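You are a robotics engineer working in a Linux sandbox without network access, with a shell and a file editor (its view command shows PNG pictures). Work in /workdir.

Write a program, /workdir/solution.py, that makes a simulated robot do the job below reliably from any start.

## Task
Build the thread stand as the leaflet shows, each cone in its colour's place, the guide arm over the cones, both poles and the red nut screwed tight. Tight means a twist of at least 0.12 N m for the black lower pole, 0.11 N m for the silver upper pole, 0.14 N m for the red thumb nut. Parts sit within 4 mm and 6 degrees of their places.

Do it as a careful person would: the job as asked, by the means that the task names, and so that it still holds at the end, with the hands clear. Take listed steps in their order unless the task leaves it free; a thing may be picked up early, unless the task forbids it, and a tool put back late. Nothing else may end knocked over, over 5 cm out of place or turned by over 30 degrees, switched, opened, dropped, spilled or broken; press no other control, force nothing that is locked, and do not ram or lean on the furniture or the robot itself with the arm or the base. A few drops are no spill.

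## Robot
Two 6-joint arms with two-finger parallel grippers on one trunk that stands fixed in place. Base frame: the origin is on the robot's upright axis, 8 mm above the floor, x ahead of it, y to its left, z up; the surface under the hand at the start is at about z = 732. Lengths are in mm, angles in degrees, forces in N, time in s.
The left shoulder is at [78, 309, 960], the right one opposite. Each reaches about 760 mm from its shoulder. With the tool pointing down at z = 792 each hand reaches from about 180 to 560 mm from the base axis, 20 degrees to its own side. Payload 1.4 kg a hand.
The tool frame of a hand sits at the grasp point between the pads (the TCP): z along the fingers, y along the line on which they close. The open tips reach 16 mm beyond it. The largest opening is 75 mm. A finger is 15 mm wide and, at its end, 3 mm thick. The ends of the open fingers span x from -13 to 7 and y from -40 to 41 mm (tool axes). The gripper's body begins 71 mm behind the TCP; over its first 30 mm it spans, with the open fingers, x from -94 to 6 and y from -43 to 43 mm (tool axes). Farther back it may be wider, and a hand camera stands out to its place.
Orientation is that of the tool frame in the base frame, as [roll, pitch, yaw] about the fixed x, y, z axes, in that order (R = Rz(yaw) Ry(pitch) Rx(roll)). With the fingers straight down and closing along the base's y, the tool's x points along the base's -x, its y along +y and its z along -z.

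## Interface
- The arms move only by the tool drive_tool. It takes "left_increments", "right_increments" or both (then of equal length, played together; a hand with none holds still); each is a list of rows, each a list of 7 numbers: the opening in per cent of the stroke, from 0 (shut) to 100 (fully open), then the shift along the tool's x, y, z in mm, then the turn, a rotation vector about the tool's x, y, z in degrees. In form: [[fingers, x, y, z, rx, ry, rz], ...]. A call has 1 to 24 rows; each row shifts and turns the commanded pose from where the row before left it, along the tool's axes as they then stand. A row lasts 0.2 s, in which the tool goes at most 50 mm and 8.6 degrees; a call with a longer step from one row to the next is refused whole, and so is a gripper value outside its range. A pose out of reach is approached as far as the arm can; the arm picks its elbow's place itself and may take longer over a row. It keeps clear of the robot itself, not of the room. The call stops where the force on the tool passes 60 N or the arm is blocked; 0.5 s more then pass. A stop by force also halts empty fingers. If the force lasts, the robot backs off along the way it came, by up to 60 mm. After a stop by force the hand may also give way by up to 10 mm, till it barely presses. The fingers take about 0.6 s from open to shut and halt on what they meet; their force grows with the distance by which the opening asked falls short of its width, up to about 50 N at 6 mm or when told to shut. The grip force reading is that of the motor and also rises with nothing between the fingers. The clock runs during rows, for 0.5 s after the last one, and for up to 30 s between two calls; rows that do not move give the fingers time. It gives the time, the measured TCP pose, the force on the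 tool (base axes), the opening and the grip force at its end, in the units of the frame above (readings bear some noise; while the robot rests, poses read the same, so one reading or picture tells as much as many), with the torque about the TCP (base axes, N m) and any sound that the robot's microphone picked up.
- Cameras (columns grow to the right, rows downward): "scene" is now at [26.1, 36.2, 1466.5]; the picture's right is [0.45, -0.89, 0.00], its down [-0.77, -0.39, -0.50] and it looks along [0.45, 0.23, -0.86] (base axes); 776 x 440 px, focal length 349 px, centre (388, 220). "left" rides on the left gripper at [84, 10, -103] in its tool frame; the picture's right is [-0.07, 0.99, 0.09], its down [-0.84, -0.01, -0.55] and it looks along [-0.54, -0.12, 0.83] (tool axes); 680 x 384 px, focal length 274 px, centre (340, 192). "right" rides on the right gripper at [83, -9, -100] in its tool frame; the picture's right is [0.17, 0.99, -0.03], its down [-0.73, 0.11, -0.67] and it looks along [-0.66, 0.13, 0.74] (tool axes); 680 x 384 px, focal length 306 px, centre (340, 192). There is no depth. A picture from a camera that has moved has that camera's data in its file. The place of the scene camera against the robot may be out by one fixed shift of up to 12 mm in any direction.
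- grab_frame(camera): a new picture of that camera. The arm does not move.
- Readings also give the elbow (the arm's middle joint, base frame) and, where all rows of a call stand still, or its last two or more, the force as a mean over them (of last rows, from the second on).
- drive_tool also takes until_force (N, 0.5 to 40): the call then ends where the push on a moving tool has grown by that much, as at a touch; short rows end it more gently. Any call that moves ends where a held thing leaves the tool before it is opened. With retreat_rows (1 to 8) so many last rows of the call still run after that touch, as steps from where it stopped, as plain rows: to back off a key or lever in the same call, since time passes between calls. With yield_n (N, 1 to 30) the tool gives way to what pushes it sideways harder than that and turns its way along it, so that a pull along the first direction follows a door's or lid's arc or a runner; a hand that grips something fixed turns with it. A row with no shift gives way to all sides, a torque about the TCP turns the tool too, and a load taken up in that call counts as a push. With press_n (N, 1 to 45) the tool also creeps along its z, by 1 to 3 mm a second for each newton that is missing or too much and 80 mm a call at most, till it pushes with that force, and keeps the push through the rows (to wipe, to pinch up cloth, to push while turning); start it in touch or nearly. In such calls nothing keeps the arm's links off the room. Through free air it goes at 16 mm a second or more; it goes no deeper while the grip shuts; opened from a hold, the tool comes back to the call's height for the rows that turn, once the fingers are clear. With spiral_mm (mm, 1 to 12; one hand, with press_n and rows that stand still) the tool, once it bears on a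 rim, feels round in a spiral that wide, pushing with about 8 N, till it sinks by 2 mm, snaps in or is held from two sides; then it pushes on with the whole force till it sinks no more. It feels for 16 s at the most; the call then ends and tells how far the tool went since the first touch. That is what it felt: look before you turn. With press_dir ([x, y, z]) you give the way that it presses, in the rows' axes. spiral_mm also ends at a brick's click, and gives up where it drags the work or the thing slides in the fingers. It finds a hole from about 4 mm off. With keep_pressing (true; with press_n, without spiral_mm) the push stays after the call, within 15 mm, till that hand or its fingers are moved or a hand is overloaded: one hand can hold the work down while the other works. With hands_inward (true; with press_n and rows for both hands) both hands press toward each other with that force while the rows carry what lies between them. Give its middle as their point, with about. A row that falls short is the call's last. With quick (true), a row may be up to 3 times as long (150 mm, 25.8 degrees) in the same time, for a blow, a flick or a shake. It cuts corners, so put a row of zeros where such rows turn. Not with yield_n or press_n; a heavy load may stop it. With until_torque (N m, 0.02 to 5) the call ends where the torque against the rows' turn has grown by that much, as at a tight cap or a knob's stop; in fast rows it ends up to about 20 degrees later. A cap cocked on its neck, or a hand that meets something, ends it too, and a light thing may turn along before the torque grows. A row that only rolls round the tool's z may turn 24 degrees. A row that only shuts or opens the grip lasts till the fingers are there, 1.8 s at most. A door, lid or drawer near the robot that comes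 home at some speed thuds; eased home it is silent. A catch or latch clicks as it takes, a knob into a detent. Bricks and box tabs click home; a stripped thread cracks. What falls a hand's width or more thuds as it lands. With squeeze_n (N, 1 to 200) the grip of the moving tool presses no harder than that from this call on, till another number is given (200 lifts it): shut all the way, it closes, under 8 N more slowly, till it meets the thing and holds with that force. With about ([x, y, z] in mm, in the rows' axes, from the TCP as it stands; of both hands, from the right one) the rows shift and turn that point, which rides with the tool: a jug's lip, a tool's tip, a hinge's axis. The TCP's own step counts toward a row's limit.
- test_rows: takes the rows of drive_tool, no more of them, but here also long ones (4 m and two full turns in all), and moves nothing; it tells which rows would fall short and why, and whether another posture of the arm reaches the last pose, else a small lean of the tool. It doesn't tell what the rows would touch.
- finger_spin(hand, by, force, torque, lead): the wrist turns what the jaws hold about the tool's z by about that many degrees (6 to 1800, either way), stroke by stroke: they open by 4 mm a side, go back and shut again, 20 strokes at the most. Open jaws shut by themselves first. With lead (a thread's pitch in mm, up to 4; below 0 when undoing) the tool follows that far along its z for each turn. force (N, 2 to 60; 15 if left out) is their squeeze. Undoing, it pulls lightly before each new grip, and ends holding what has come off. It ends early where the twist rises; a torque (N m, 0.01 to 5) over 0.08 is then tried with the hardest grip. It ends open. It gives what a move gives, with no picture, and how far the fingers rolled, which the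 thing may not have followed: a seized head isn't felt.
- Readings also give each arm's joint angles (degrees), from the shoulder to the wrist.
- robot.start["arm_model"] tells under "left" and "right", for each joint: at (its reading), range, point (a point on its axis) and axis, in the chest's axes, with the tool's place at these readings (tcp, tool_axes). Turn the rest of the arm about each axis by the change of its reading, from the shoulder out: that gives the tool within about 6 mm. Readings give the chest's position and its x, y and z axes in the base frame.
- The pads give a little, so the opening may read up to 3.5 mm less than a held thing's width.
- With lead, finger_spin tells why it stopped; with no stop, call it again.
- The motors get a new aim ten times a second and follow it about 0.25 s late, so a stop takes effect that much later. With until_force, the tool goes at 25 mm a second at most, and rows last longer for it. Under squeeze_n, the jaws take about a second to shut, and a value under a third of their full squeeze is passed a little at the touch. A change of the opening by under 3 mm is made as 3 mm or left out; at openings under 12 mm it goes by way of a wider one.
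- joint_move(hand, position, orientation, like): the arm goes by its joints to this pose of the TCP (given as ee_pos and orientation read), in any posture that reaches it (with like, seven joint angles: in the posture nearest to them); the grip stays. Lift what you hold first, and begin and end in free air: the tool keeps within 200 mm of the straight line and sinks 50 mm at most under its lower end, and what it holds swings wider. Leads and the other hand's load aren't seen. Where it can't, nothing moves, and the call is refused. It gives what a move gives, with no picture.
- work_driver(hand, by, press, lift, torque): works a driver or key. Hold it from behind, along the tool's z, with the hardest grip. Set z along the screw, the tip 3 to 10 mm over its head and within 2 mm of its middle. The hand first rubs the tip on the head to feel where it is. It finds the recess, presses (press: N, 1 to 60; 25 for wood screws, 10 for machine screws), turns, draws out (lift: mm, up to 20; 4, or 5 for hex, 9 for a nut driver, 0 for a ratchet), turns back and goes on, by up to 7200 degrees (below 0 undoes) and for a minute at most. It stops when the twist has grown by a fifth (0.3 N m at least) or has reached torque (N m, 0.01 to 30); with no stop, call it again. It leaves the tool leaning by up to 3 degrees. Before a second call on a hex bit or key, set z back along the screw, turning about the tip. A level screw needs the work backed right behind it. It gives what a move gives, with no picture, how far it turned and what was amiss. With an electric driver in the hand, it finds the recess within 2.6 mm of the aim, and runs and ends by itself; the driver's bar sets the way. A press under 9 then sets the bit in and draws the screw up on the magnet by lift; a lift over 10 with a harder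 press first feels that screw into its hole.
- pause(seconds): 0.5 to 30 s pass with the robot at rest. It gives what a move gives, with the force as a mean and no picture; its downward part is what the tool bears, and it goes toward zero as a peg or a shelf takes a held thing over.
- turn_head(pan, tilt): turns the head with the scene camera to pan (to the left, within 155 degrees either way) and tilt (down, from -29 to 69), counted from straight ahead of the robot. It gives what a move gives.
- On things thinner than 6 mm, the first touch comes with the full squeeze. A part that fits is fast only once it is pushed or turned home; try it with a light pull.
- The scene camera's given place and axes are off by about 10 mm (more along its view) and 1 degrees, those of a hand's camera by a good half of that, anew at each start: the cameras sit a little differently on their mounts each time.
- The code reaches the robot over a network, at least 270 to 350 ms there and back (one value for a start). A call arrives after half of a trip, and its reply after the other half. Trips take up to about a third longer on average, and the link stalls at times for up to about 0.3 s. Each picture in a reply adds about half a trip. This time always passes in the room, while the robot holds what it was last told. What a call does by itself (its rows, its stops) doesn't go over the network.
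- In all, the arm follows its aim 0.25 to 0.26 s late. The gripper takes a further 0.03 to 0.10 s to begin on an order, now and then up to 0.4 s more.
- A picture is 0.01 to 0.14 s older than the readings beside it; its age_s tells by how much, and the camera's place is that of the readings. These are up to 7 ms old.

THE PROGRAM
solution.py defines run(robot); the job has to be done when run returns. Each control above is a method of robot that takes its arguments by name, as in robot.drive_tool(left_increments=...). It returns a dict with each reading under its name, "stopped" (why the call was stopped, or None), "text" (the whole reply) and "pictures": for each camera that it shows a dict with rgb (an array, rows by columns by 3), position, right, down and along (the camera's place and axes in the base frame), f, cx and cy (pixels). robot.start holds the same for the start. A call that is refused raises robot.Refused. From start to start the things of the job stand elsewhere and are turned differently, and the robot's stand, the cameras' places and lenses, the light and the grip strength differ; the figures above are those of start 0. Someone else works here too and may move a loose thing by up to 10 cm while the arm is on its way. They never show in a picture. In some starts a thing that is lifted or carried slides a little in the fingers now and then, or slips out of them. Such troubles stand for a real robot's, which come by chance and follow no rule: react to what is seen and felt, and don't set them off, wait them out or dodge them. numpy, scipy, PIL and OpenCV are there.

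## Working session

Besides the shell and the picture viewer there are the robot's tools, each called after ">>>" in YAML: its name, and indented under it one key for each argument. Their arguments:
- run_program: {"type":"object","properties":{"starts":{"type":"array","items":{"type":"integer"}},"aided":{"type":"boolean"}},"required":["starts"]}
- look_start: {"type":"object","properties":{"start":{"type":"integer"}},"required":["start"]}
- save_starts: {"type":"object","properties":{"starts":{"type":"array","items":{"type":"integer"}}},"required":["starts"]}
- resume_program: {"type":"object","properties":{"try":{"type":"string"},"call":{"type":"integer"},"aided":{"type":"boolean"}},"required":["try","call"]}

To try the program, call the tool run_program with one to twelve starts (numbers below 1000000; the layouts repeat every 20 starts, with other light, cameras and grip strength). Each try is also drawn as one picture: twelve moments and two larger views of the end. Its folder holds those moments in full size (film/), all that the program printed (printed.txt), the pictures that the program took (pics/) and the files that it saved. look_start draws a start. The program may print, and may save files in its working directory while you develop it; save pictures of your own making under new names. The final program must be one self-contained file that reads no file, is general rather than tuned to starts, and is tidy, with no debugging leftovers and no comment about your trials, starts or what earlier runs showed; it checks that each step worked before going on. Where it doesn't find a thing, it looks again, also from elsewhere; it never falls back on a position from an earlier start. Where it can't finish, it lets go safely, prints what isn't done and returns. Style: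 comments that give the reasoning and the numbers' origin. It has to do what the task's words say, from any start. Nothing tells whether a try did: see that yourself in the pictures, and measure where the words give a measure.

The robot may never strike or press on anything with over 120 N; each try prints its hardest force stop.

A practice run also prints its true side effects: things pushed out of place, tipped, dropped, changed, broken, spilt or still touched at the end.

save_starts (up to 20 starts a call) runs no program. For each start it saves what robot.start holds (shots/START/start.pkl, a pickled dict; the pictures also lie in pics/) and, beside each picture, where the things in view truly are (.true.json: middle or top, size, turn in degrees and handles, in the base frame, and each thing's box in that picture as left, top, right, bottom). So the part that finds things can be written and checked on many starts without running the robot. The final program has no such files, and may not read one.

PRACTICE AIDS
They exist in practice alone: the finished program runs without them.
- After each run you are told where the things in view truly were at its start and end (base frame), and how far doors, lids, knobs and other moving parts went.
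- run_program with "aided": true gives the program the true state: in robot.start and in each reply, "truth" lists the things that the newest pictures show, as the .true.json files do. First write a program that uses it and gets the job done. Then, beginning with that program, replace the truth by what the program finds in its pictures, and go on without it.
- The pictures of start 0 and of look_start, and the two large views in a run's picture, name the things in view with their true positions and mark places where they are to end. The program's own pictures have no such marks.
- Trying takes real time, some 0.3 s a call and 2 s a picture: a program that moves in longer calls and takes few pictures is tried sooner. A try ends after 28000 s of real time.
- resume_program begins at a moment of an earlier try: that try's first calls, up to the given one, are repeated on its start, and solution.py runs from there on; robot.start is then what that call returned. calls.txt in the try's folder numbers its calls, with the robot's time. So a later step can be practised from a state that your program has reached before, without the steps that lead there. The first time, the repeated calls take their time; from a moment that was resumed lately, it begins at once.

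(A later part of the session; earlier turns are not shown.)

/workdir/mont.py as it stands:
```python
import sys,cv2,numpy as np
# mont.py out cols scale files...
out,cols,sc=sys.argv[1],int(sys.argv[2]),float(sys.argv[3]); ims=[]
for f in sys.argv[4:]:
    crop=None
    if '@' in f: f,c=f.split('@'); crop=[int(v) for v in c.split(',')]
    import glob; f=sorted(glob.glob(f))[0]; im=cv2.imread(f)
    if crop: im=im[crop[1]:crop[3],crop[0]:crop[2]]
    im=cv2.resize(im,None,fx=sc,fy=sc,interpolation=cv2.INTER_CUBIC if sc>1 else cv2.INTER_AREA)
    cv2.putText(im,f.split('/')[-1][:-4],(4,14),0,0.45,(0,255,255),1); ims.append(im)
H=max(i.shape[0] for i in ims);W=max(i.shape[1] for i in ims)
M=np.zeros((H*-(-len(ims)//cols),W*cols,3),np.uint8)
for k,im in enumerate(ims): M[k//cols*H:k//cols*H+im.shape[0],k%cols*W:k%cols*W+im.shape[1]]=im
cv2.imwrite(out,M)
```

>>> run_program:
  starts: [507,509,513,514,515,516,517,518,519,520]

```text
start 507: the program ran to its end; ended at 2276 s after 1215 calls; force stops 0; side effects: none; picture: runs/035_start507/film.png
truly, at the start (base frame, mm): steel spindle middle [485.0, -90.0, 792.0], turned 147.0 degrees; black cone dish middle [636.0, 295.0, 739.0], turned 111.0 degrees; white cone centre middle [350.0, 261.0, 745.0], turned -74.0 degrees; teal thread cone middle [551.0, 660.0, 784.0], turned -88.0 degrees; steel spindle middle [489.0, -139.0, 792.0], turned 98.0 degrees; black cone dish middle [489.0, 586.0, 739.0], turned -104.0 degrees; white cone centre middle [570.0, 410.0, 745.0], turned -36.0 degrees; cream thread cone middle [395.0, 503.0, 784.0], turned 148.0 degrees; steel spindle middle [492.0, -187.0, 792.0], turned 179.0 degrees; black cone dish middle [610.0, 497.0, 739.0], turned 148.0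 degrees; white cone centre middle [458.0, 328.0, 745.0], turned -137.0 degrees; orange thread cone middle [489.0, 419.0, 784.0], turned -95.0 degrees; green guide arm middle [397.0, 75.0, 740.0], turned -103.0 degrees; pink thread eyelet middle [406.0, 13.0, 737.0], turned -160.0 degrees; pink thread eyelet middle [338.0, -146.0, 737.0], turned 4.0 degrees; pink thread eyelet middle [636.0, -104.0, 737.0], turned 71.0 degrees
truly, at the end (base frame, mm): black cone dish middle [536.0, 152.0, 759.0], turned 101.0 degrees; teal thread cone middle [481.0, 220.0, 808.0], turned -129.0 degrees; black cone dish middle [482.0, 219.0, 759.0], turned -106.0 degrees; cream thread cone middle [537.0, 153.0, 808.0], turned 97.0 degrees; black cone dish middle [590.0, 85.0, 759.0], turned 87.0 degrees; orange thread cone middle [591.0, 86.0, 808.0], turned -126.0 degrees; green guide arm middle [565.0, 176.0, 995.0], turned -51.0 degrees; pink thread eyelet middle [481.0, 220.0, 992.0], turned -179.0 degrees; pink thread eyelet middle [590.0, 86.0, 992.0], turned 34.0 degrees; pink thread eyelet middle [535.0, 153.0, 992.0], turned 104.0 degrees; black lower pole middle [594.0, 200.0, 827.0], turned 157.0 degrees; silver upper pole middle [594.0, 200.0, 949.0], turned -15.0 degrees; red thumb nut middle [594.0, 200.0, 1013.0], turned 27.0 degrees
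The thread stand is built. Tightened to: lower pole 0.84 N m, nut 0.62 N m, upper pole 0.79 N m.

start 509: the program ran to its end; ended at 2851 s after 1588 calls; force stops 0; side effects: none; picture: runs/035_start509/film.png
truly, at the start (base frame, mm): steel spindle middle [402.0, -232.0, 792.0], turned 156.0 degrees; black cone dish middle [482.0, 333.0, 741.0], turned -6.0 degrees; white cone centre middle [389.0, 195.0, 747.0], turned -46.0 degrees; teal thread cone middle [399.0, 285.0, 784.0], turned 149.0 degrees; steel spindle middle [428.0, -271.0, 792.0], turned 55.0 degrees; black cone dish middle [499.0, 459.0, 741.0], turned -153.0 degrees; white cone centre middle [450.0, 171.0, 747.0], turned -21.0 degrees; cream thread cone middle [611.0, 352.0, 784.0], turned -34.0 degrees; steel spindle middle [455.0, -310.0, 792.0], turned -60.0 degrees; black cone dish middle [698.0, 483.0, 741.0], turned 43.0 degrees; white cone centre middle [338.0, 372.0, 747.0], turned -76.0 degrees; orange thread cone middle [641.0, 248.0, 784.0], turned -106.0 degrees; green guide arm middle [329.0, 43.0, 742.0], turned -94.0 degrees; pink thread eyelet middle [448.0, 50.0, 739.0], turned -179.0 degrees; pink thread eyelet middle [306.0, -66.0, 739.0], turned -136.0 degrees; pink thread eyelet middle [627.0, -187.0, 739.0], turned -50.0 degrees
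truly, at the end (base frame, mm): black cone dish middle [496.0, 94.0, 760.0], turned 25.0 degrees; teal thread cone middle [497.0, 93.0, 807.0], turned 119.0 degrees; black cone dish middle [512.0, 13.0, 760.0], turned -171.0 degrees; cream thread cone middle [511.0, 11.0, 807.0], turned -74.0 degrees; black cone dish middle [526.0, -69.0, 760.0], turned 2.0 degrees; orange thread cone middle [526.0, -70.0, 807.0], turned -155.0 degrees; green guide arm middle [547.0, 18.0, 987.0], turned -77.0 degrees; pink thread eyelet middle [530.0, -71.0, 985.0], turned 132.0 degrees; pink thread eyelet middle [512.0, 10.0, 985.0], turned -106.0 degrees; pink thread eyelet middle [494.0, 90.0, 985.0], turned -20.0 degrees; black lower pole middle [582.0, 26.0, 825.0], turned 15.0 degrees; silver upper pole middle [582.0, 26.0, 943.0], turned -108.0 degrees; red thumb nut middle [582.0, 26.0, 1005.0], turned 132.0 degrees; red ankle cap middle [494.0, 724.0, 742.0], turned -131.0 degrees; green rivet tray middle [476.0, 767.0, 737.0], turned -131.0 degrees
Trying again: the hand met something beside the dish
Trying again: the hand met something beside the dish
The thread stand is built. Tightened to: lower pole 0.64 N m, nut 0.34 N m, upper pole 0.35 N m.

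start 513: the program ran to its end; ended at 2459 s after 1308 calls; force stops 0; side effects: none; picture: runs/035_start513/film.png
truly, at the start (base frame, mm): steel spindle middle [470.0, -41.0, 803.0], turned -175.0 degrees; black cone dish middle [328.0, 587.0, 751.0], turned 171.0 degrees; white cone centre middle [433.0, 673.0, 756.0], turned 167.0 degrees; teal thread cone middle [709.0, 256.0, 796.0], turned -74.0 degrees; steel spindle middle [473.0, -90.0, 803.0], turned -115.0 degrees; black cone dish middle [469.0, 501.0, 751.0], turned 163.0 degrees; white cone centre middle [488.0, 368.0, 756.0], turned -90.0 degrees; cream thread cone middle [387.0, 477.0, 796.0], turned 12.0 degrees; steel spindle middle [476.0, -139.0, 803.0], turned 179.0 degrees; black cone dish middle [598.0, 608.0, 751.0], turned -153.0 degrees; white cone centre middle [594.0, 405.0, 756.0], turned 87.0 degrees; orange thread cone middle [325.0, 406.0, 796.0], turned 49.0 degrees; green guide arm middle [396.0, 144.0, 752.0], turned -79.0 degrees; pink thread eyelet middle [698.0, 159.0, 749.0], turned 58.0 degrees; pink thread eyelet middle [678.0, 5.0, 749.0], turned 152.0 degrees; pink thread eyelet middle [343.0, 55.0, 749.0], turned -133.0 degrees
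truly, at the end (base frame, mm): black cone dish middle [585.0, 260.0, 770.0], turned 111.0 degrees; teal thread cone middle [587.0, 259.0, 819.0], turned -63.0 degrees; black cone dish middle [544.0, 184.0, 770.0], turned -154.0 degrees; cream thread cone middle [544.0, 185.0, 819.0], turned -27.0 degrees; black cone dish middle [503.0, 108.0, 770.0], turned 144.0 degrees; orange thread cone middle [503.0, 108.0, 819.0], turned -21.0 degrees; green guide arm middle [577.0, 166.0, 1007.0], turned -118.0 degrees; pink thread eyelet middle [503.0, 108.0, 1004.0], turned 48.0 degrees; pink thread eyelet middle [544.0, 184.0, 1004.0], turned 178.0 degrees; pink thread eyelet middle [585.0, 260.0, 1004.0], turned -140.0 degrees; black lower pole middle [610.0, 148.0, 839.0], turned 50.0 degrees; silver upper pole middle [610.0, 148.0, 960.0], turned 17.0 degrees; red thumb nut middle [610.0, 148.0, 1025.0], turned -137.0 degrees; red ankle cap middle [415.0, 810.0, 751.0], turned -131.0 degrees
The thread stand is built. Tightened to: lower pole 0.33 N m, nut 0.37 N m, upper pole 0.20 N m.

start 514: the program ran to its end; ended at 1127 s after 615 calls; force stops 0; side effects: none; picture: runs/035_start514/film.png
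truly, at the start (base frame, mm): steel spindle middle [463.0, -120.0, 802.0], turned 57.0 degrees; black cone dish middle [400.0, 579.0, 749.0], turned -41.0 degrees; white cone centre middle [359.0, 279.0, 755.0], turned -6.0 degrees; teal thread cone middle [523.0, 342.0, 794.0], turned 151.0 degrees; steel spindle middle [462.0, -169.0, 802.0], turned -26.0 degrees; black cone dish middle [543.0, 527.0, 749.0], turned -122.0 degrees; white cone centre middle [419.0, 303.0, 755.0], turned 40.0 degrees; cream thread cone middle [655.0, 365.0, 794.0], turned -108.0 degrees; steel spindle middle [460.0, -218.0, 802.0], turned 67.0 degrees; black cone dish middle [644.0, 472.0, 749.0], turned 171.0 degrees; white cone centre middle [667.0, 655.0, 755.0], turned 145.0 degrees; orange thread cone middle [371.0, 421.0, 794.0], turned -132.0 degrees; green guide arm middle [387.0, 95.0, 750.0], turned -78.0 degrees; pink thread eyelet middle [388.0, -48.0, 747.0], turned 61.0 degrees; pink thread eyelet middle [584.0, -29.0, 747.0], turned -73.0 degrees; pink thread eyelet middle [608.0, -309.0, 747.0], turned 32.0 degrees
truly, at the end (base frame, mm): steel spindle middle [648.0, 68.0, 798.0], turned 77.0 degrees; black cone dish middle [400.0, 579.0, 749.0], turned -41.0 degrees; white cone centre middle [359.0, 279.0, 755.0], turned -6.0 degrees; teal thread cone middle [523.0, 342.0, 794.0], turned 151.0 degrees; steel spindle middle [423.0, -324.0, 744.0], turned 87.0 degrees; black cone dish middle [543.0, 527.0, 749.0], turned -122.0 degrees; white cone centre middle [419.0, 303.0, 755.0], turned 40.0 degrees; cream thread cone middle [675.0, 269.0, 794.0], turned -108.0 degrees; steel spindle middle [584.0, 126.0, 798.0], turned 102.0 degrees; black cone dish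 middle [644.0, 472.0, 749.0], turned 171.0 degrees; white cone centre middle [667.0, 655.0, 755.0], turned 145.0 degrees; orange thread cone middle [371.0, 421.0, 794.0], turned -132.0 degrees; green guide arm middle [387.0, 95.0, 750.0], turned -78.0 degrees; black lower pole middle [634.0, 182.0, 837.0], turned -139.0 degrees; silver upper pole middle [538.0, -131.0, 828.0], turned -138.0 degrees; red thumb nut middle [413.0, -247.0, 770.0], turned 23.0 degrees
Trying again: the left hand is blocked
Trying again: no hand can bring the spindle to its seat
Trying again: no hand can bring the spindle to its seat
Trying again: the spindle slipped out of the fingers
Trying again: the spindle slipped out of the fingers
Trying again: the spindle slipped out of the fingers
Trying again: the spindle slipped out of the fingers
Trying again: the spindle slipped out of the fingers
Stopped: the spindle slipped out of the fingers. Not done: the spindles, the dishes, the centres, the cones, the upper pole, the guide arm, the nut, the eyelets, the last check.

start 515: the program ran to its end; ended at 2648 s after 1415 calls; force stops 0; side effects: none; picture: runs/035_start515/film.png
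truly, at the start (base frame, mm): steel spindle middle [500.0, -165.0, 810.0], turned -109.0 degrees; black cone dish middle [540.0, 399.0, 757.0], turned -123.0 degrees; white cone centre middle [415.0, 352.0, 763.0], turned 101.0 degrees; teal thread cone middle [401.0, 579.0, 802.0], turned 87.0 degrees; steel spindle middle [478.0, -209.0, 810.0], turned -40.0 degrees; black cone dish middle [504.0, 548.0, 757.0], turned -85.0 degrees; white cone centre middle [639.0, 342.0, 763.0], turned -108.0 degrees; orange thread cone middle [627.0, 649.0, 802.0], turned -81.0 degrees; steel spindle middle [456.0, -252.0, 810.0], turned -169.0 degrees; black cone dish middle [623.0, 522.0, 757.0], turned -100.0 degrees; white cone centre middle [675.0, -25.0, 763.0], turned -13.0 degrees; cream thread cone middle [395.0, 449.0, 802.0], turned 155.0 degrees; green guide arm middle [387.0, 153.0, 758.0], turned -95.0 degrees; pink thread eyelet middle [383.0, -31.0, 755.0], turned 106.0 degrees; pink thread eyelet middle [666.0, -161.0, 755.0], turned 121.0 degrees; pink thread eyelet middle [538.0, -133.0, 755.0], turned 84.0 degrees
truly, at the end (base frame, mm): black cone dish middle [528.0, 40.0, 777.0], turned 156.0 degrees; teal thread cone middle [592.0, 198.0, 826.0], turned 36.0 degrees; black cone dish middle [591.0, 200.0, 777.0], turned -177.0 degrees; orange thread cone middle [560.0, 120.0, 826.0], turned -132.0 degrees; black cone dish middle [559.0, 120.0, 777.0], turned -160.0 degrees; cream thread cone middle [528.0, 40.0, 826.0], turned 104.0 degrees; green guide arm middle [594.0, 106.0, 1012.0], turned -112.0 degrees; pink thread eyelet middle [527.0, 39.0, 1010.0], turned 104.0 degrees; pink thread eyelet middle [590.0, 199.0, 1010.0], turned 143.0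 degrees; pink thread eyelet middle [561.0, 113.0, 1014.0], turned 112.0 degrees; black lower pole middle [629.0, 92.0, 845.0], turned -15.0 degrees; silver upper pole middle [629.0, 92.0, 966.0], turned 100.0 degrees; red thumb nut middle [628.0, 92.0, 1031.0], turned 21.0 degrees
Trying again: the right arm was stopped: stopped in row 18 (right hand): the held thing left the tool; the commanded pose is now the measured one
Trying again: the eyelet sits beside its seat
Trying again: the eyelet sits beside its seat
Trying again: the eyelet has turned in the fingers
The thread stand is built. Tightened to: lower pole 0.55 N m, nut 0.48 N m, upper pole 0.47 N m.

start 516: the program ran to its end; ended at 2330 s after 1271 calls; force stops 0; side effects: none; picture: runs/035_start516/film.png
truly, at the start (base frame, mm): steel spindle middle [406.0, -238.0, 796.0], turned 84.0 degrees; black cone dish middle [458.0, 491.0, 746.0], turned 2.0 degrees; white cone centre middle [321.0, 210.0, 751.0], turned 70.0 degrees; teal thread cone middle [474.0, 324.0, 789.0], turned -180.0 degrees; steel spindle middle [401.0, -284.0, 796.0], turned 19.0 degrees; black cone dish middle [555.0, 508.0, 746.0], turned -103.0 degrees; white cone centre middle [498.0, 259.0, 751.0], turned -35.0 degrees; cream thread cone middle [593.0, 172.0, 789.0], turned -53.0 degrees; steel spindle middle [396.0, -331.0, 796.0], turned -53.0 degrees; black cone dish middle [565.0, 389.0, 746.0], turned -118.0 degrees; white cone centre middle [571.0, 278.0, 751.0], turned -170.0 degrees; orange thread cone middle [349.0, 359.0, 789.0], turned -83.0 degrees; green guide arm middle [308.0, 3.0, 747.0], turned -95.0 degrees; pink thread eyelet middle [301.0, 1.0, 749.0], turned 31.0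 degrees; pink thread eyelet middle [431.0, -440.0, 744.0], turned 84.0 degrees; pink thread eyelet middle [352.0, -146.0, 744.0], turned 129.0 degrees
truly, at the end (base frame, mm): black cone dish middle [501.0, 29.0, 764.0], turned -46.0 degrees; teal thread cone middle [501.0, 28.0, 812.0], turned 153.0 degrees; black cone dish middle [504.0, -54.0, 764.0], turned -151.0 degrees; cream thread cone middle [504.0, -56.0, 812.0], turned -61.0 degrees; black cone dish middle [508.0, -137.0, 764.0], turned -117.0 degrees; orange thread cone middle [508.0, -138.0, 812.0], turned -132.0 degrees; green guide arm middle [540.0, -53.0, 992.0], turned -89.0 degrees; pink thread eyelet middle [506.0, -136.0, 989.0], turned -12.0 degrees; pink thread eyelet middle [504.0, -53.0, 989.0], turned 126.0 degrees; pink thread eyelet middle [502.0, 29.0, 989.0], turned 158.0 degrees; black lower pole middle [576.0, -51.0, 830.0], turned 129.0 degrees; silver upper pole middle [576.0, -51.0, 947.0], turned 164.0 degrees; red thumb nut middle [576.0, -51.0, 1009.0], turned -65.0 degrees; green rivet tray middle [442.0, 672.0, 742.0], turned -92.0 degrees; red ankle cap middle [483.0, 647.0, 746.0], turned -92.0 degrees; parts rack middle [401.0, -308.0, 760.0], turned -96.0 degrees
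Trying again: the guide arm is no longer where it was
The thread stand is built. Tightened to: lower pole 0.36 N m, nut 0.41 N m, upper pole 0.33 N m.

start 517: the program ran to its end; ended at 2354 s after 1302 calls; force stops 0; side effects: none; picture: runs/035_start517/film.png
truly, at the start (base frame, mm): steel spindle middle [481.0, -47.0, 796.0], turned 157.0 degrees; black cone dish middle [420.0, 570.0, 744.0], turned 3.0 degrees; white cone centre middle [471.0, 417.0, 750.0], turned 171.0 degrees; cream thread cone middle [397.0, 414.0, 788.0], turned 84.0 degrees; steel spindle middle [483.0, -95.0, 796.0], turned -171.0 degrees; black cone dish middle [545.0, 663.0, 744.0], turned 176.0 degrees; white cone centre middle [521.0, 520.0, 750.0], turned 61.0 degrees; orange thread cone middle [710.0, 350.0, 788.0], turned 49.0 degrees; steel spindle middle [485.0, -142.0, 796.0], turned 92.0 degrees; black cone dish middle [653.0, 494.0, 744.0], turned -42.0 degrees; white cone centre middle [681.0, 118.0, 750.0], turned -76.0 degrees; teal thread cone middle [555.0, 416.0, 788.0], turned -36.0 degrees; green guide arm middle [376.0, 159.0, 745.0], turned -88.0 degrees; pink thread eyelet middle [484.0, -303.0, 743.0], turned 118.0 degrees; pink thread eyelet middle [366.0, 72.0, 743.0], turned 16.0 degrees; pink thread eyelet middle [451.0, 22.0, 743.0], turned 100.0 degrees
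truly, at the end (base frame, mm): black cone dish middle [535.0, 118.0, 764.0], turned -69.0 degrees; cream thread cone middle [568.0, 283.0, 811.0], turned 53.0 degrees; black cone dish middle [551.0, 200.0, 764.0], turned 115.0 degrees; orange thread cone middle [554.0, 199.0, 811.0], turned 27.0 degrees; black cone dish middle [568.0, 283.0, 764.0], turned -22.0 degrees; teal thread cone middle [536.0, 119.0, 811.0], turned -77.0 degrees; green guide arm middle [587.0, 193.0, 995.0], turned -100.0 degrees; pink thread eyelet middle [536.0, 117.0, 992.0], turned -177.0 degrees; pink thread eyelet middle [551.0, 199.0, 992.0], turned 25.0 degrees; pink thread eyelet middle [567.0, 283.0, 992.0], turned 108.0 degrees; black lower pole middle [623.0, 187.0, 830.0], turned 48.0 degrees; silver upper pole middle [623.0, 187.0, 949.0], turned -95.0 degrees; red thumb nut middle [623.0, 187.0, 1012.0], turned -147.0 degrees
The thread stand is built. Tightened to: lower pole 0.33 N m, upper pole 0.35 N m, nut 0.46 N m.

start 518: the program ran to its end; ended at 2335 s after 1280 calls; force stops 0; side effects: none; picture: runs/035_start518/film.png
truly, at the start (base frame, mm): steel spindle middle [345.0, -260.0, 807.0], turned 9.0 degrees; black cone dish middle [277.0, 486.0, 756.0], turned -124.0 degrees; white cone centre middle [258.0, 139.0, 762.0], turned -104.0 degrees; teal thread cone middle [393.0, 463.0, 799.0], turned -7.0 degrees; steel spindle middle [328.0, -304.0, 807.0], turned -158.0 degrees; black cone dish middle [284.0, 293.0, 756.0], turned -130.0 degrees; white cone centre middle [475.0, 222.0, 762.0], turned -66.0 degrees; orange thread cone middle [503.0, 344.0, 799.0], turned -158.0 degrees; steel spindle middle [312.0, -348.0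, 807.0], turned -89.0 degrees; black cone dish middle [558.0, 414.0, 756.0], turned 173.0 degrees; white cone centre middle [379.0, 354.0, 762.0], turned 43.0 degrees; cream thread cone middle [192.0, 330.0, 799.0], turned 136.0 degrees; green guide arm middle [239.0, -66.0, 757.0], turned 139.0 degrees; pink thread eyelet middle [279.0, 65.0, 754.0], turned -135.0 degrees; pink thread eyelet middle [524.0, -321.0, 754.0], turned -90.0 degrees; pink thread eyelet middle [535.0, -149.0, 754.0], turned 26.0 degrees
truly, at the end (base frame, mm): black cone dish middle [422.0, -11.0, 775.0], turned -123.0 degrees; teal thread cone middle [407.0, 72.0, 822.0], turned -67.0 degrees; black cone dish middle [437.0, -91.0, 775.0], turned 150.0 degrees; orange thread cone middle [423.0, -10.0, 822.0], turned 155.0 degrees; black cone dish middle [407.0, 71.0, 775.0], turned 174.0 degrees; cream thread cone middle [439.0, -91.0, 822.0], turned 16.0 degrees; green guide arm middle [457.0, -5.0, 1001.0], turned -78.0 degrees; pink thread eyelet middle [422.0, -12.0, 999.0], turned -105.0 degrees; pink thread eyelet middle [439.0, -93.0, 999.0], turned -52.0 degrees; pink thread eyelet middle [405.0, 69.0, 999.0], turned 34.0 degrees; black lower pole middle [493.0, 3.0, 840.0], turned 0.0 degrees; silver upper pole middle [492.0, 3.0, 957.0], turned -118.0 degrees; red thumb nut middle [492.0, 3.0, 1019.0], turned -1.0 degrees; brass rivet cap middle [292.0, 731.0, 756.0], turned -123.0 degrees; brass rivet cap middle [259.0, 753.0, 756.0], turned -123.0 degrees; brass rivet cap middle [315.0, 765.0, 756.0], turned -123.0 degrees
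The thread stand is built. Tightened to: lower pole 0.33 N m, upper pole 0.49 N m, nut 0.49 N m.

start 519: the program ran to its end; ended at 2395 s after 1276 calls; force stops 0; side effects: none; picture: runs/035_start519/film.png
truly, at the start (base frame, mm): steel spindle middle [519.0, -103.0, 802.0], turned -3.0 degrees; black cone dish middle [361.0, 664.0, 750.0], turned -102.0 degrees; white cone centre middle [393.0, 487.0, 756.0], turned 83.0 degrees; teal thread cone middle [584.0, 381.0, 795.0], turned -135.0 degrees; steel spindle middle [492.0, -143.0, 802.0], turned 81.0 degrees; black cone dish middle [508.0, 627.0, 750.0], turned 48.0 degrees; white cone centre middle [332.0, 412.0, 756.0], turned 69.0 degrees; cream thread cone middle [483.0, 488.0, 795.0], turned -46.0 degrees; steel spindle middle [465.0, -183.0, 802.0], turned -13.0 degrees; black cone dish middle [627.0, 657.0, 750.0], turned 119.0 degrees; white cone centre middle [421.0, 408.0, 756.0], turned -96.0 degrees; orange thread cone middle [580.0, 475.0, 795.0], turned -75.0 degrees; green guide arm middle [339.0, 258.0, 751.0], turned -95.0 degrees; pink thread eyelet middle [557.0, -52.0, 748.0], turned -53.0 degrees; pink thread eyelet middle [355.0, 55.0, 748.0], turned -7.0 degrees; pink thread eyelet middle [300.0, -26.0, 748.0], turned -60.0 degrees
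truly, at the end (base frame, mm): black cone dish middle [582.0, 81.0, 769.0], turned -139.0 degrees; teal thread cone middle [465.0, 204.0, 818.0], turned -150.0 degrees; black cone dish middle [523.0, 143.0, 769.0], turned 27.0 degrees; cream thread cone middle [525.0, 143.0, 818.0], turned -85.0 degrees; black cone dish middle [465.0, 205.0, 769.0], turned 75.0 degrees; orange thread cone middle [582.0, 82.0, 818.0], turned -122.0 degrees; green guide arm middle [551.0, 168.0, 1003.0], turned -46.0 degrees; pink thread eyelet middle [465.0, 205.0, 1000.0], turned -71.0 degrees; pink thread eyelet middle [524.0, 142.0, 1000.0], turned 15.0 degrees; pink thread eyelet middle [583.0, 81.0, 1000.0], turned -27.0 degrees; black lower pole middle [578.0, 194.0, 837.0], turned -20.0 degrees; silver upper pole middle [577.0, 194.0, 957.0], turned 137.0 degrees; red thumb nut middle [577.0, 194.0, 1021.0], turned 127.0 degrees
Trying again: the teal cone is no longer where it was
The thread stand is built. Tightened to: lower pole 0.35 N m, nut 0.35 N m, upper pole 0.41 N m.

start 520: the program ran to its end; ended at 2461 s after 1369 calls; force stops 0; side effects: none; picture: runs/035_start520/film.png
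truly, at the start (base frame, mm): steel spindle middle [493.0, -98.0, 792.0], turned -142.0 degrees; black cone dish middle [275.0, 515.0, 740.0], turned 13.0 degrees; white cone centre middle [302.0, 310.0, 746.0], turned 131.0 degrees; teal thread cone middle [412.0, 394.0, 784.0], turned -138.0 degrees; steel spindle middle [491.0, -145.0, 792.0], turned 8.0 degrees; black cone dish middle [434.0, 552.0, 740.0], turned -176.0 degrees; white cone centre middle [626.0, 305.0, 746.0], turned 83.0 degrees; orange thread cone middle [499.0, 386.0, 784.0], turned 168.0 degrees; steel spindle middle [489.0, -193.0, 792.0], turned -153.0 degrees; black cone dish middle [568.0, 515.0, 740.0], turned 115.0 degrees; white cone centre middle [572.0, 684.0, 746.0], turned 36.0 degrees; cream thread cone middle [337.0, 412.0, 784.0], turned -96.0 degrees; green guide arm middle [390.0, 30.0, 741.0], turned -104.0 degrees; pink thread eyelet middle [638.0, -120.0, 739.0], turned 45.0 degrees; pink thread eyelet middle [440.0, -313.0, 739.0], turned -61.0 degrees; pink thread eyelet middle [288.0, -6.0, 739.0], turned 115.0 degrees
truly, at the end (base frame, mm): black cone dish middle [465.0, 237.0, 759.0], turned 16.0 degrees; teal thread cone middle [465.0, 237.0, 807.0], turned -157.0 degrees; black cone dish middle [546.0, 91.0, 759.0], turned -158.0 degrees; orange thread cone middle [504.0, 164.0, 807.0], turned 124.0 degrees; black cone dish middle [505.0, 164.0, 759.0], turned 94.0 degrees; cream thread cone middle [547.0, 89.0, 807.0], turned -165.0 degrees; green guide arm middle [538.0, 182.0, 990.0], turned -60.0 degrees; pink thread eyelet middle [464.0, 236.0, 988.0], turned 111.0 degrees; pink thread eyelet middle [548.0, 91.0, 988.0], turned -52.0 degrees; pink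 thread eyelet middle [506.0, 164.0, 988.0], turned 155.0 degrees; black lower pole middle [569.0, 200.0, 826.0], turned -148.0 degrees; silver upper pole middle [569.0, 200.0, 945.0], turned -56.0 degrees; red thumb nut middle [569.0, 200.0, 1008.0], turned -40.0 degrees; red ankle cap middle [345.0, 776.0, 741.0], turned -132.0 degrees; green rivet tray middle [328.0, 820.0, 736.0], turned -132.0 degrees
The thread stand is built. Tightened to: lower pole 0.21 N m, nut 0.31 N m, upper pole 0.24 N m.
```

```bash
cd /workdir; ls runs/035_start514 runs/035_start514/pics | head -14; sed -n '300,303p' runs/035_start514/calls.txt | cut -c1-500; cat mock.py | head -40; cat rec.py | head -30
```

```text
runs/035_start514:
calls.txt
film
film.png
pics
printed.txt
solution.py

runs/035_start514/pics:
000_left.json
000_left.png
000_right.json
000_right.png
000_scene.json
300 558.8 s drive_tool
301 559.8 s drive_tool
302 560.9 s drive_tool
303 563.1 s drive_tool
"""re-run the program that made a run on its logged replies (same code => same calls)"""
import pickle,cv2
class Done(BaseException): pass
class Mock:
    class Refused(Exception): pass
    def __init__(s,d):
        s.d=d;f=open(f'/workdir/runs/{d}/d/log.pkl','rb');s.L=[]
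        while True:
            try: s.L.append(pickle.load(f))
            except EOFError: break
        s.i=0;s.n=s.L[0][0];s.start=s.load(s.L[0][3])
    def load(s,r):
        r=dict(r);r['pictures']={c:dict(p,rgb=cv2.imread(f'/workdir/runs/{s.d}/'+p['rgb'])[...,::-1]) for c,p in r['pictures'].items()};return r
    def __getattr__(s,name):
        def f(**kw):
            s.i+=1
            if s.i>=len(s.L): raise Done('end')
            s.n,nm,k,r=s.L[s.i]
            if nm!=name or k.get('camera')!=kw.get('camera'): raise Done(('diverged',s.n,nm,name))
            return s.load(r)
        return f
"""practice harness: records calls, saves pictures/overlays, checkpoints"""
import os,pickle,time,cv2,numpy as np
class Rec:
    def __init__(s,robot,n0=0,verbose=False):
        s.robot=robot;s.start=robot.start;s.Refused=robot.Refused;s.n=n0;s.verbose=verbose;os.makedirs('d',exist_ok=True);s.log=open('d/log.pkl','wb');s.dump('start',{},robot.start)
    def dump(s,name,kw,r):
        r=dict(r);P={}
        for c,p in r.get('pictures',{}).items():
            P[c]=dict(p);P[c]['rgb']=f'd/{s.n:04d}_{c}.png';cv2.imwrite(P[c]['rgb'],p['rgb'][...,::-1])
        r['pictures']=P;pickle.dump((s.n,name,kw,r),s.log);s.log.flush()
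    def __getattr__(s,name):
        def f(**kw):
            r=getattr(s.robot,name)(**kw);s.n+=1;s.dump(name,kw,r);return r
        return f
def save(rig,name):
    robot=rig.robot;rig.robot=None;pickle.dump((robot.n,rig),open(f'd/ck_{name}.pkl','wb'));rig.robot=robot;print('checkpoint',name,robot.n)
def load(robot,path):
    n,rig=pickle.load(open(path,'rb'));rig.robot=Rec(robot,n);return rig
def say(rig,h,tag=''):
    r=rig.reply;extra=[l for l in r['text'].split('\n') if not l.startswith(('left','right','chest','head','t:')) and l.strip()]
    print(rig.robot.n,tag,'p',rig.arms[h].pose()[:3,3]-[0,0,rig.world.table_z()],'F',r[h+'_force'],r[h+'_ft_torque'],'gap',r[h+'_finger_gap'],r[h+'_finger_force'],r['stopped'] or '',' | '.join(extra)[:300])
def show(rig,v,tag=''):
    import dv;cv2.imwrite(f'd/o{rig.robot.n:04d}{tag}.png',dv.overlay(rig.world,v))
```

View /workdir/runs/035_start514/film.png

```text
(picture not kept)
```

```bash
cd /workdir && ls runs/035_start514/pics/*.png | sed 's/.*pics.//;s/.png//;s/_\(.\).*/\1/' | sed -n '85,260p' | xargs; grep -n grab runs/035_start514/calls.txt | awk '{print NR":"$2}' | sed -n '85,175p' | xargs | cut -c1-1100
```

```text
366s 367s 369l 371l 373l 376l 378l 380l 382l 392l 399l 401l 403l 405l 409l 411l 413l 424l 425r 427l 434l 435r 438l 441s 444r 446r 448r 462r 468r 470r 472r 474r 476s 477s 478s 479s 481s 483s 485s 488l 491s 492s 493s 495l 497l 499l 501s 503l 505l 507l 510l 512l 514l 527s 528s 529s 531l 533l 535l 538l 540l 542l 553s 554s 555s 557l 559l 561l 564l 566l 568l 586s 587s 588s 590l 592l 594l 597l 599l 601l 611s 612s 613s 615l 617l 619l 622l 624l 626l 637s 638s 639s 641l 643l 645l 648l 650l 652l
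85:618.8 86:621.3 87:628.8 88:632.5 89:634.4 90:638.3 91:652.1 92:661.6 93:664.7 94:668.1 95:670.6 96:678.1 97:680.7 98:684.8 99:707.0 100:707.6 101:709.8 102:717.2 103:717.8 104:722.8 105:734.4 106:745.8 107:750.1 108:753.8 109:775.8 110:784.0 111:786.7 112:790.1 113:792.5 114:798.2 115:798.9 116:799.6 117:800.4 118:802.8 119:806.4 120:809.5 121:817.5 122:827.4 123:828.1 124:828.9 125:834.1 126:837.4 127:840.0 128:845.0 129:849.6 130:853.4 131:856.1 132:862.4 133:867.0 134:871.0 135:890.8 136:891.5 137:892.2 138:896.9 139:900.9 140:903.6 141:910.3 142:915.1 143:919.0 144:937.5 145:938.2 146:938.9 147:943.7 148:947.7 149:950.4 150:957.0 151:961.2 152:965.2 153:989.6 154:990.3 155:991.0 156:995.6 157:999.5 158:1002.2 159:1009.2 160:1013.8 161:1017.6 162:1035.0 163:1035.8 164:1036.5 165:1041.3 166:1045.2 167:1048.0 168:1054.5 169:1059.2 170:1063.3 171:1081.9 172:1082.6 173:1083.3 174:1087.9 175:1091.9
```

```bash
cd /workdir && P=runs/035_start514/pics; python3 mont.py m.png 4 0.5 $(for n in 382 392 399 401 413 424 427 438 444 448 462 468 470 474 503 514; do ls $P/${n}_*.png; done)
```

```text
(no output)
```

View /workdir/m.png

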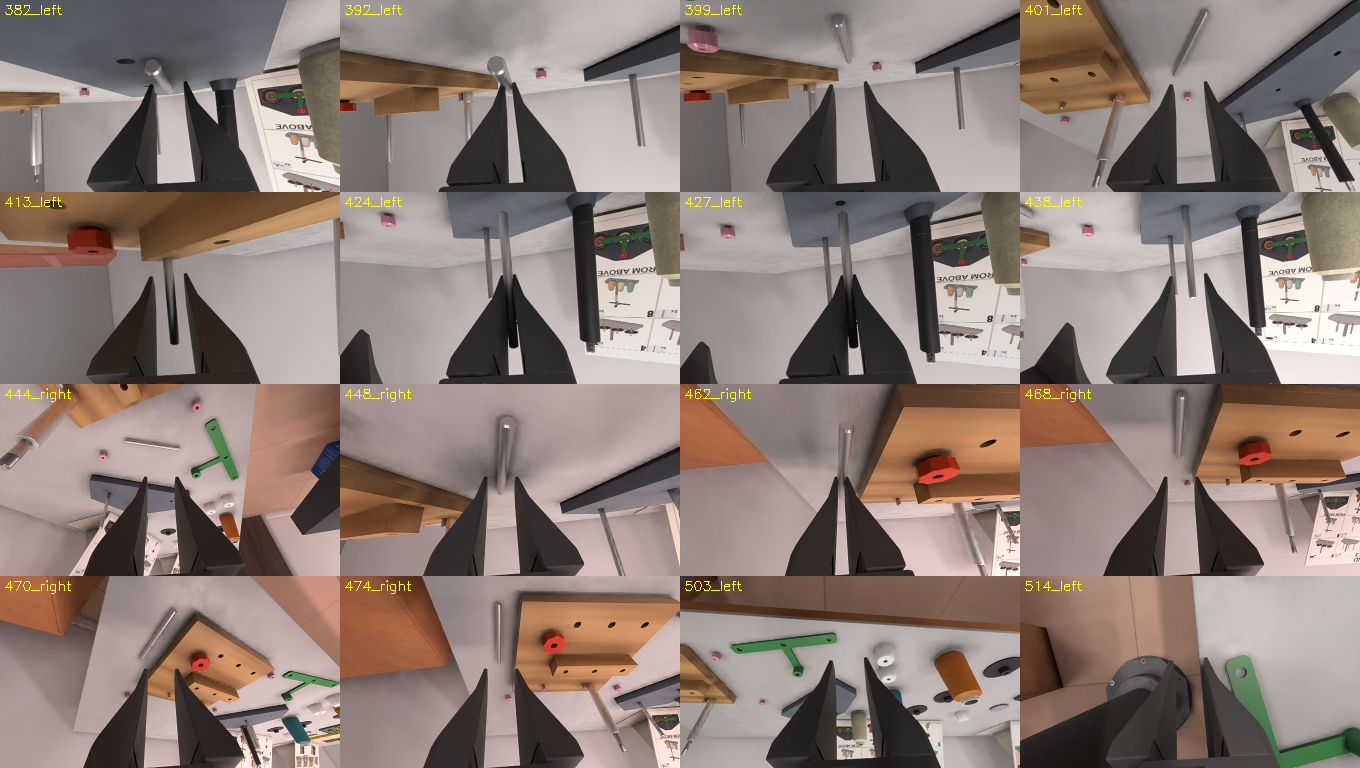

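```bash
cd /workdir && P=runs/035_start514/pics; python3 mont.py m.png 4 0.5 $(ls $P/*.png | sed -n '76,83p'); P=runs/035_start515/pics; ls $P/*.png | sed 's/.*pics.//;s/.png//;s/_\(.\).*/\1/' | tail -130 | xargs
```

```text
450r 452l 465l 466r 469l 472s 475l 477l 479l 487l 488r 490l 498l 499r 502l 505s 508l 510l 512l 520l 521r 523l 530l 532r 535l 539s 542r 544r 546r 554r 555l 557r 566r 567l 571r 574s 577l 579l 581l 589l 590r 592l 606l 607r 610l 613s 616l 618l 620l 629l 631l 645l 648l 651s 654l 656l 658l 668l 670l 682l 685l 687s 690l 692l 694l 707l 709l 717l 720l 722s 725r 727r 729r 737r 738l 740r 752r 753l 756r 757l 758s 763l 765l 778l 784l 791l 798l 804l 810l 817l 824l 830l 836s 837l 843s 844l 854s 857l 859l 861l 870l 871r 873l 886l 887r 890l 893s 897l 899l 901l 910l 911r 913l 921l 922r 925l 926r 927s 931l 933l 941l 949l 955l 961l 967l 973l 979l 985l 991l 996l
```

View /workdir/m.png

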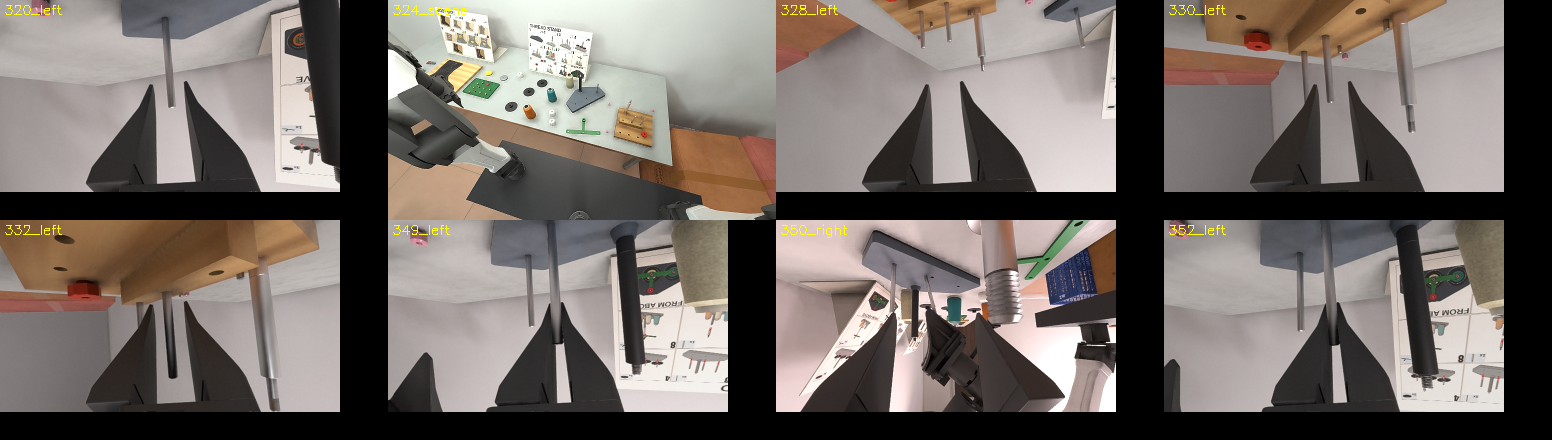

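```bash
cd /workdir && P=runs/035_start514/pics; python3 mont.py m.png 3 1 $P/349_left.png@180,0,560,384 $P/350_right.png@100,0,480,384 $P/352_left.png@180,0,560,384 $P/424_left.png@180,0,560,384 $P/425_right.png@100,0,480,384 $(ls $P/*.png | sed -n '84p')@180,0,560,384; sed -n '322,345p' runs/035_start514/calls.txt | awk '{print $1,$2,substr($4,1,4)}' | xargs
```

```text
322 601.2 driv 323 606.9 driv 324 608.1 driv 325 608.5 grab 326 609.2 grab 327 609.9 grab 328 615.1 driv 329 615.4 grab 330 618.5 driv 331 618.8 grab 332 620.9 driv 333 621.3 grab 334 626.5 driv 335 628.4 driv 336 628.8 grab 337 632.1 driv 338 632.5 grab 339 634.1 driv 340 634.4 grab 341 638.0 driv 342 638.3 grab 343 639.7 driv 344 640.8 driv 345 642.2 driv
```

View /workdir/m.png

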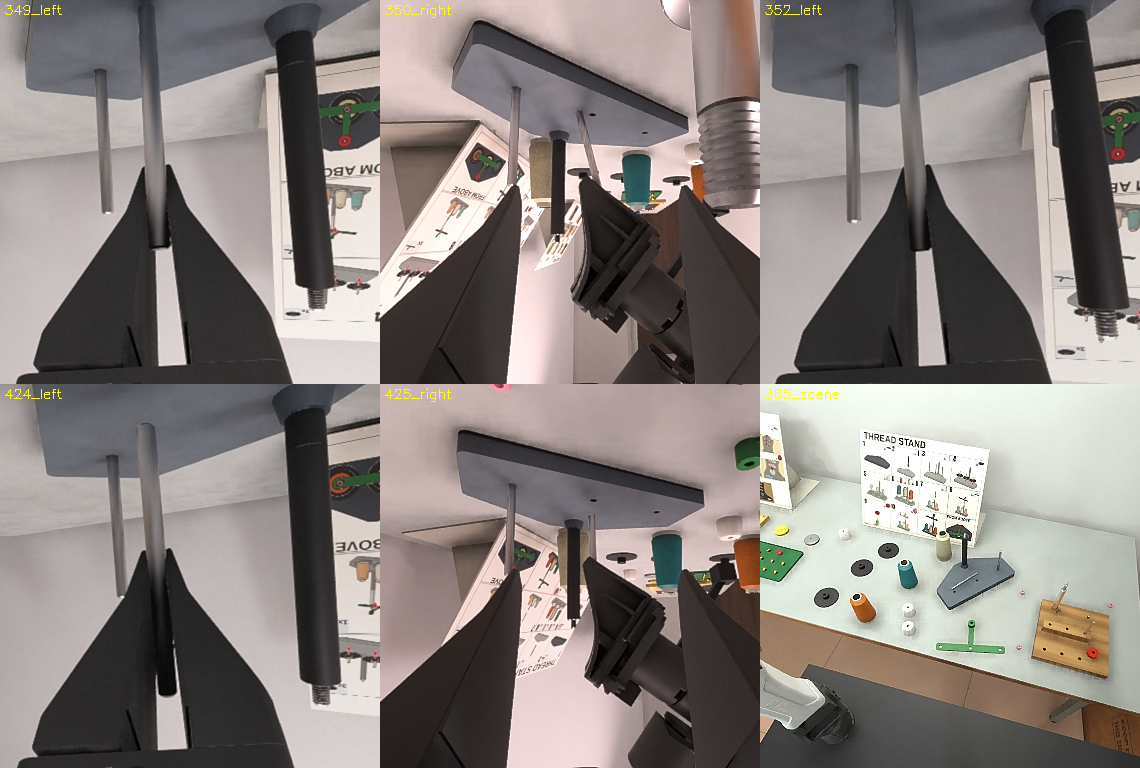

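```bash
cd /workdir && ls runs | cut -c1-3 | sort -u | xargs; grep -h "refit" runs/0{18,19,27,30,34}*/d/out.txt 2>/dev/null | awk '{for(i=1;i<=NF;i++) if($i=="mm" && $(i-1)>3.5) print}' | cut -c1-70 | head -50
```

```text
018 019 027 028 030 034 035
63 refit eyelet 6.8 mm 0.0 deg 0.55>0.85
294 refit eyelet 4.4 mm 0.0 deg 0.28>0.93
394 refit eyelet 7.2 mm 0.0 deg 0.44>0.93
22 refit upper pole 6.0 mm 0.0 deg 0.33>0.77
87 refit eyelet 4.4 mm 0.0 deg 0.50>0.95
142 refit nut 4.4 mm 0.0 deg 0.45>0.72
186 refit nut 7.0 mm 0.0 deg 0.40>0.90
192 refit centre 9.2 mm 1.8 deg 0.44>0.71
194 refit nut 8.8 mm 0.0 deg 0.48>0.83
216 refit nut 4.9 mm 0.0 deg 0.30>0.93
218 refit nut 6.4 mm 0.0 deg 0.46>0.81
218 refit spindle 6.7 mm 1.9 deg 0.51>0.90
221 refit nut 6.6 mm 0.0 deg 0.37>0.89
297 refit nut 4.4 mm 0.0 deg 0.36>0.85
353 refit nut 4.3 mm 0.0 deg 0.40>0.95
353 refit upper pole 7.3 mm 0.4 deg 0.31>0.64
355 refit eyelet 4.8 mm 0.0 deg 0.56>0.95
358 refit nut 4.6 mm 0.0 deg 0.33>0.93
410 refit upper pole 5.3 mm 0.3 deg 0.33>0.74
64 refit eyelet 4.2 mm 1.4 deg 0.42>0.75
84 refit eyelet 6.6 mm 1.3 deg 0.24>0.91
340 refit teal cone 16.3 mm 2.8 deg 0.42>0.79
224 refit spindle 19.2 mm 0.4 deg 0.43>0.76
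231 refit spindle 7.0 mm 0.2 deg 0.44>0.94
238 refit spindle 5.1 mm 5.8 deg 0.45>0.74
302 refit cream cone 4.3 mm 6.8 deg 0.47>0.69
295 refit spindle 8.6 mm 0.8 deg 0.39>0.86
52 refit upper pole 5.7 mm 0.0 deg 0.41>0.79
191 refit centre 4.2 mm 0.0 deg 0.42>0.85
219 refit teal cone 5.7 mm 0.0 deg 0.41>0.88
252 refit dish 4.3 mm 0.0 deg 0.45>0.82
270 refit upper pole 5.1 mm 0.0 deg 0.48>0.88
34 refit upper pole 4.8 mm 0.0 deg 0.19>0.94
69 refit eyelet 4.2 mm 0.0 deg 0.45>0.68
197 refit eyelet 4.6 mm 0.0 deg 0.39>0.70
197 refit spindle 5.4 mm 0.4 deg 0.09>0.91
271 refit orange cone 4.8 mm 0.0 deg 0.51>0.90
22 refit upper pole 4.4 mm 0.0 deg 0.35>0.86
651 refit upper pole 3.9 mm 0.9 deg 0.31>0.70
653 refit upper pole 7.5 mm 3.9 deg 0.61>0.78
666 refit upper pole 3.6 mm 1.0 deg 0.52>0.88
34 refit upper pole 9.3 mm 0.0 deg 0.43>0.75
80 refit upper pole 7.4 mm 0.0 deg 0.48>0.87
1140 refit eyelet 5.6 mm 0.2 deg 0.21>0.84
12 refit eyelet 5.4 mm 0.0 deg 0.43>0.83
300 refit spindle 11.7 mm 10.4 deg 0.40>0.68
302 refit spindle 3.6 mm 2.7 deg 0.60>0.86
358 refit spindle 9.9 mm 8.1 deg 0.41>1.00
94 refit foot 8.3 mm 0.5 deg 0.47>0.98
302 refit spindle 3.6 mm 3.7 deg 0.52>0.97
```

```bash
cd /workdir && P=runs/035_start515/pics; ls $P/*.png | sed 's/.*pics.//;s/.png//;s/_\(.\).*/\1/' | sort -n | tail -135 | xargs
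```

```text
1002l 1007l 1013l 1019l 1026l 1032l 1038l 1043l 1049l 1054l 1060s 1062l 1066l 1076s 1078l 1082l 1091s 1092s 1095l 1097l 1112l 1119l 1125l 1131l 1137s 1138l 1145s 1146l 1158s 1161r 1163r 1165r 1177s 1178s 1180r 1182r 1184r 1187r 1189r 1191r 1200r 1201l 1203r 1209r 1210l 1213r 1214l 1217s 1220r 1222r 1224r 1231r 1237r 1240l 1242l 1244l 1247l 1249l 1251l 1259l 1260r 1262l 1269l 1270r 1273l 1274r 1279s 1283l 1285l 1287l 1301l 1302r 1304l 1311l 1312r 1315l 1316r 1319s 1320s 1323l 1325l 1327l 1329l 1331l 1333l 1335l 1343l 1344r 1346l 1351l 1352r 1354s 1355l 1356r 1358l 1363l 1364r 1366s 1367l 1368r 1370l 1375l 1376r 1379l 1380r 1383s 1384s 1387l 1389l 1391l 1393l 1395l 1397l 1399l 1411l 1412r 1414l 1421l 1422r 1424s 1425l 1426r 1430s 1431s 1434l 1435r 1437l 1442l 1443r 1446l 1447r 1448s 1452l 1454l 1468s
```

```bash
cd /workdir && P=runs/035_start515/pics; python3 mont.py m.png 6 1 $(for n in 1287 1301 1302 1311 1312 1315 1316 1335 1343 1344 1375 1376 1379 1380 1399 1411 1412 1434 1435 1442 1443 1446 1447 1454; do echo $(ls $P/${n}_*.png)@230,60,460,270; done)
```

```text
(no output)
```

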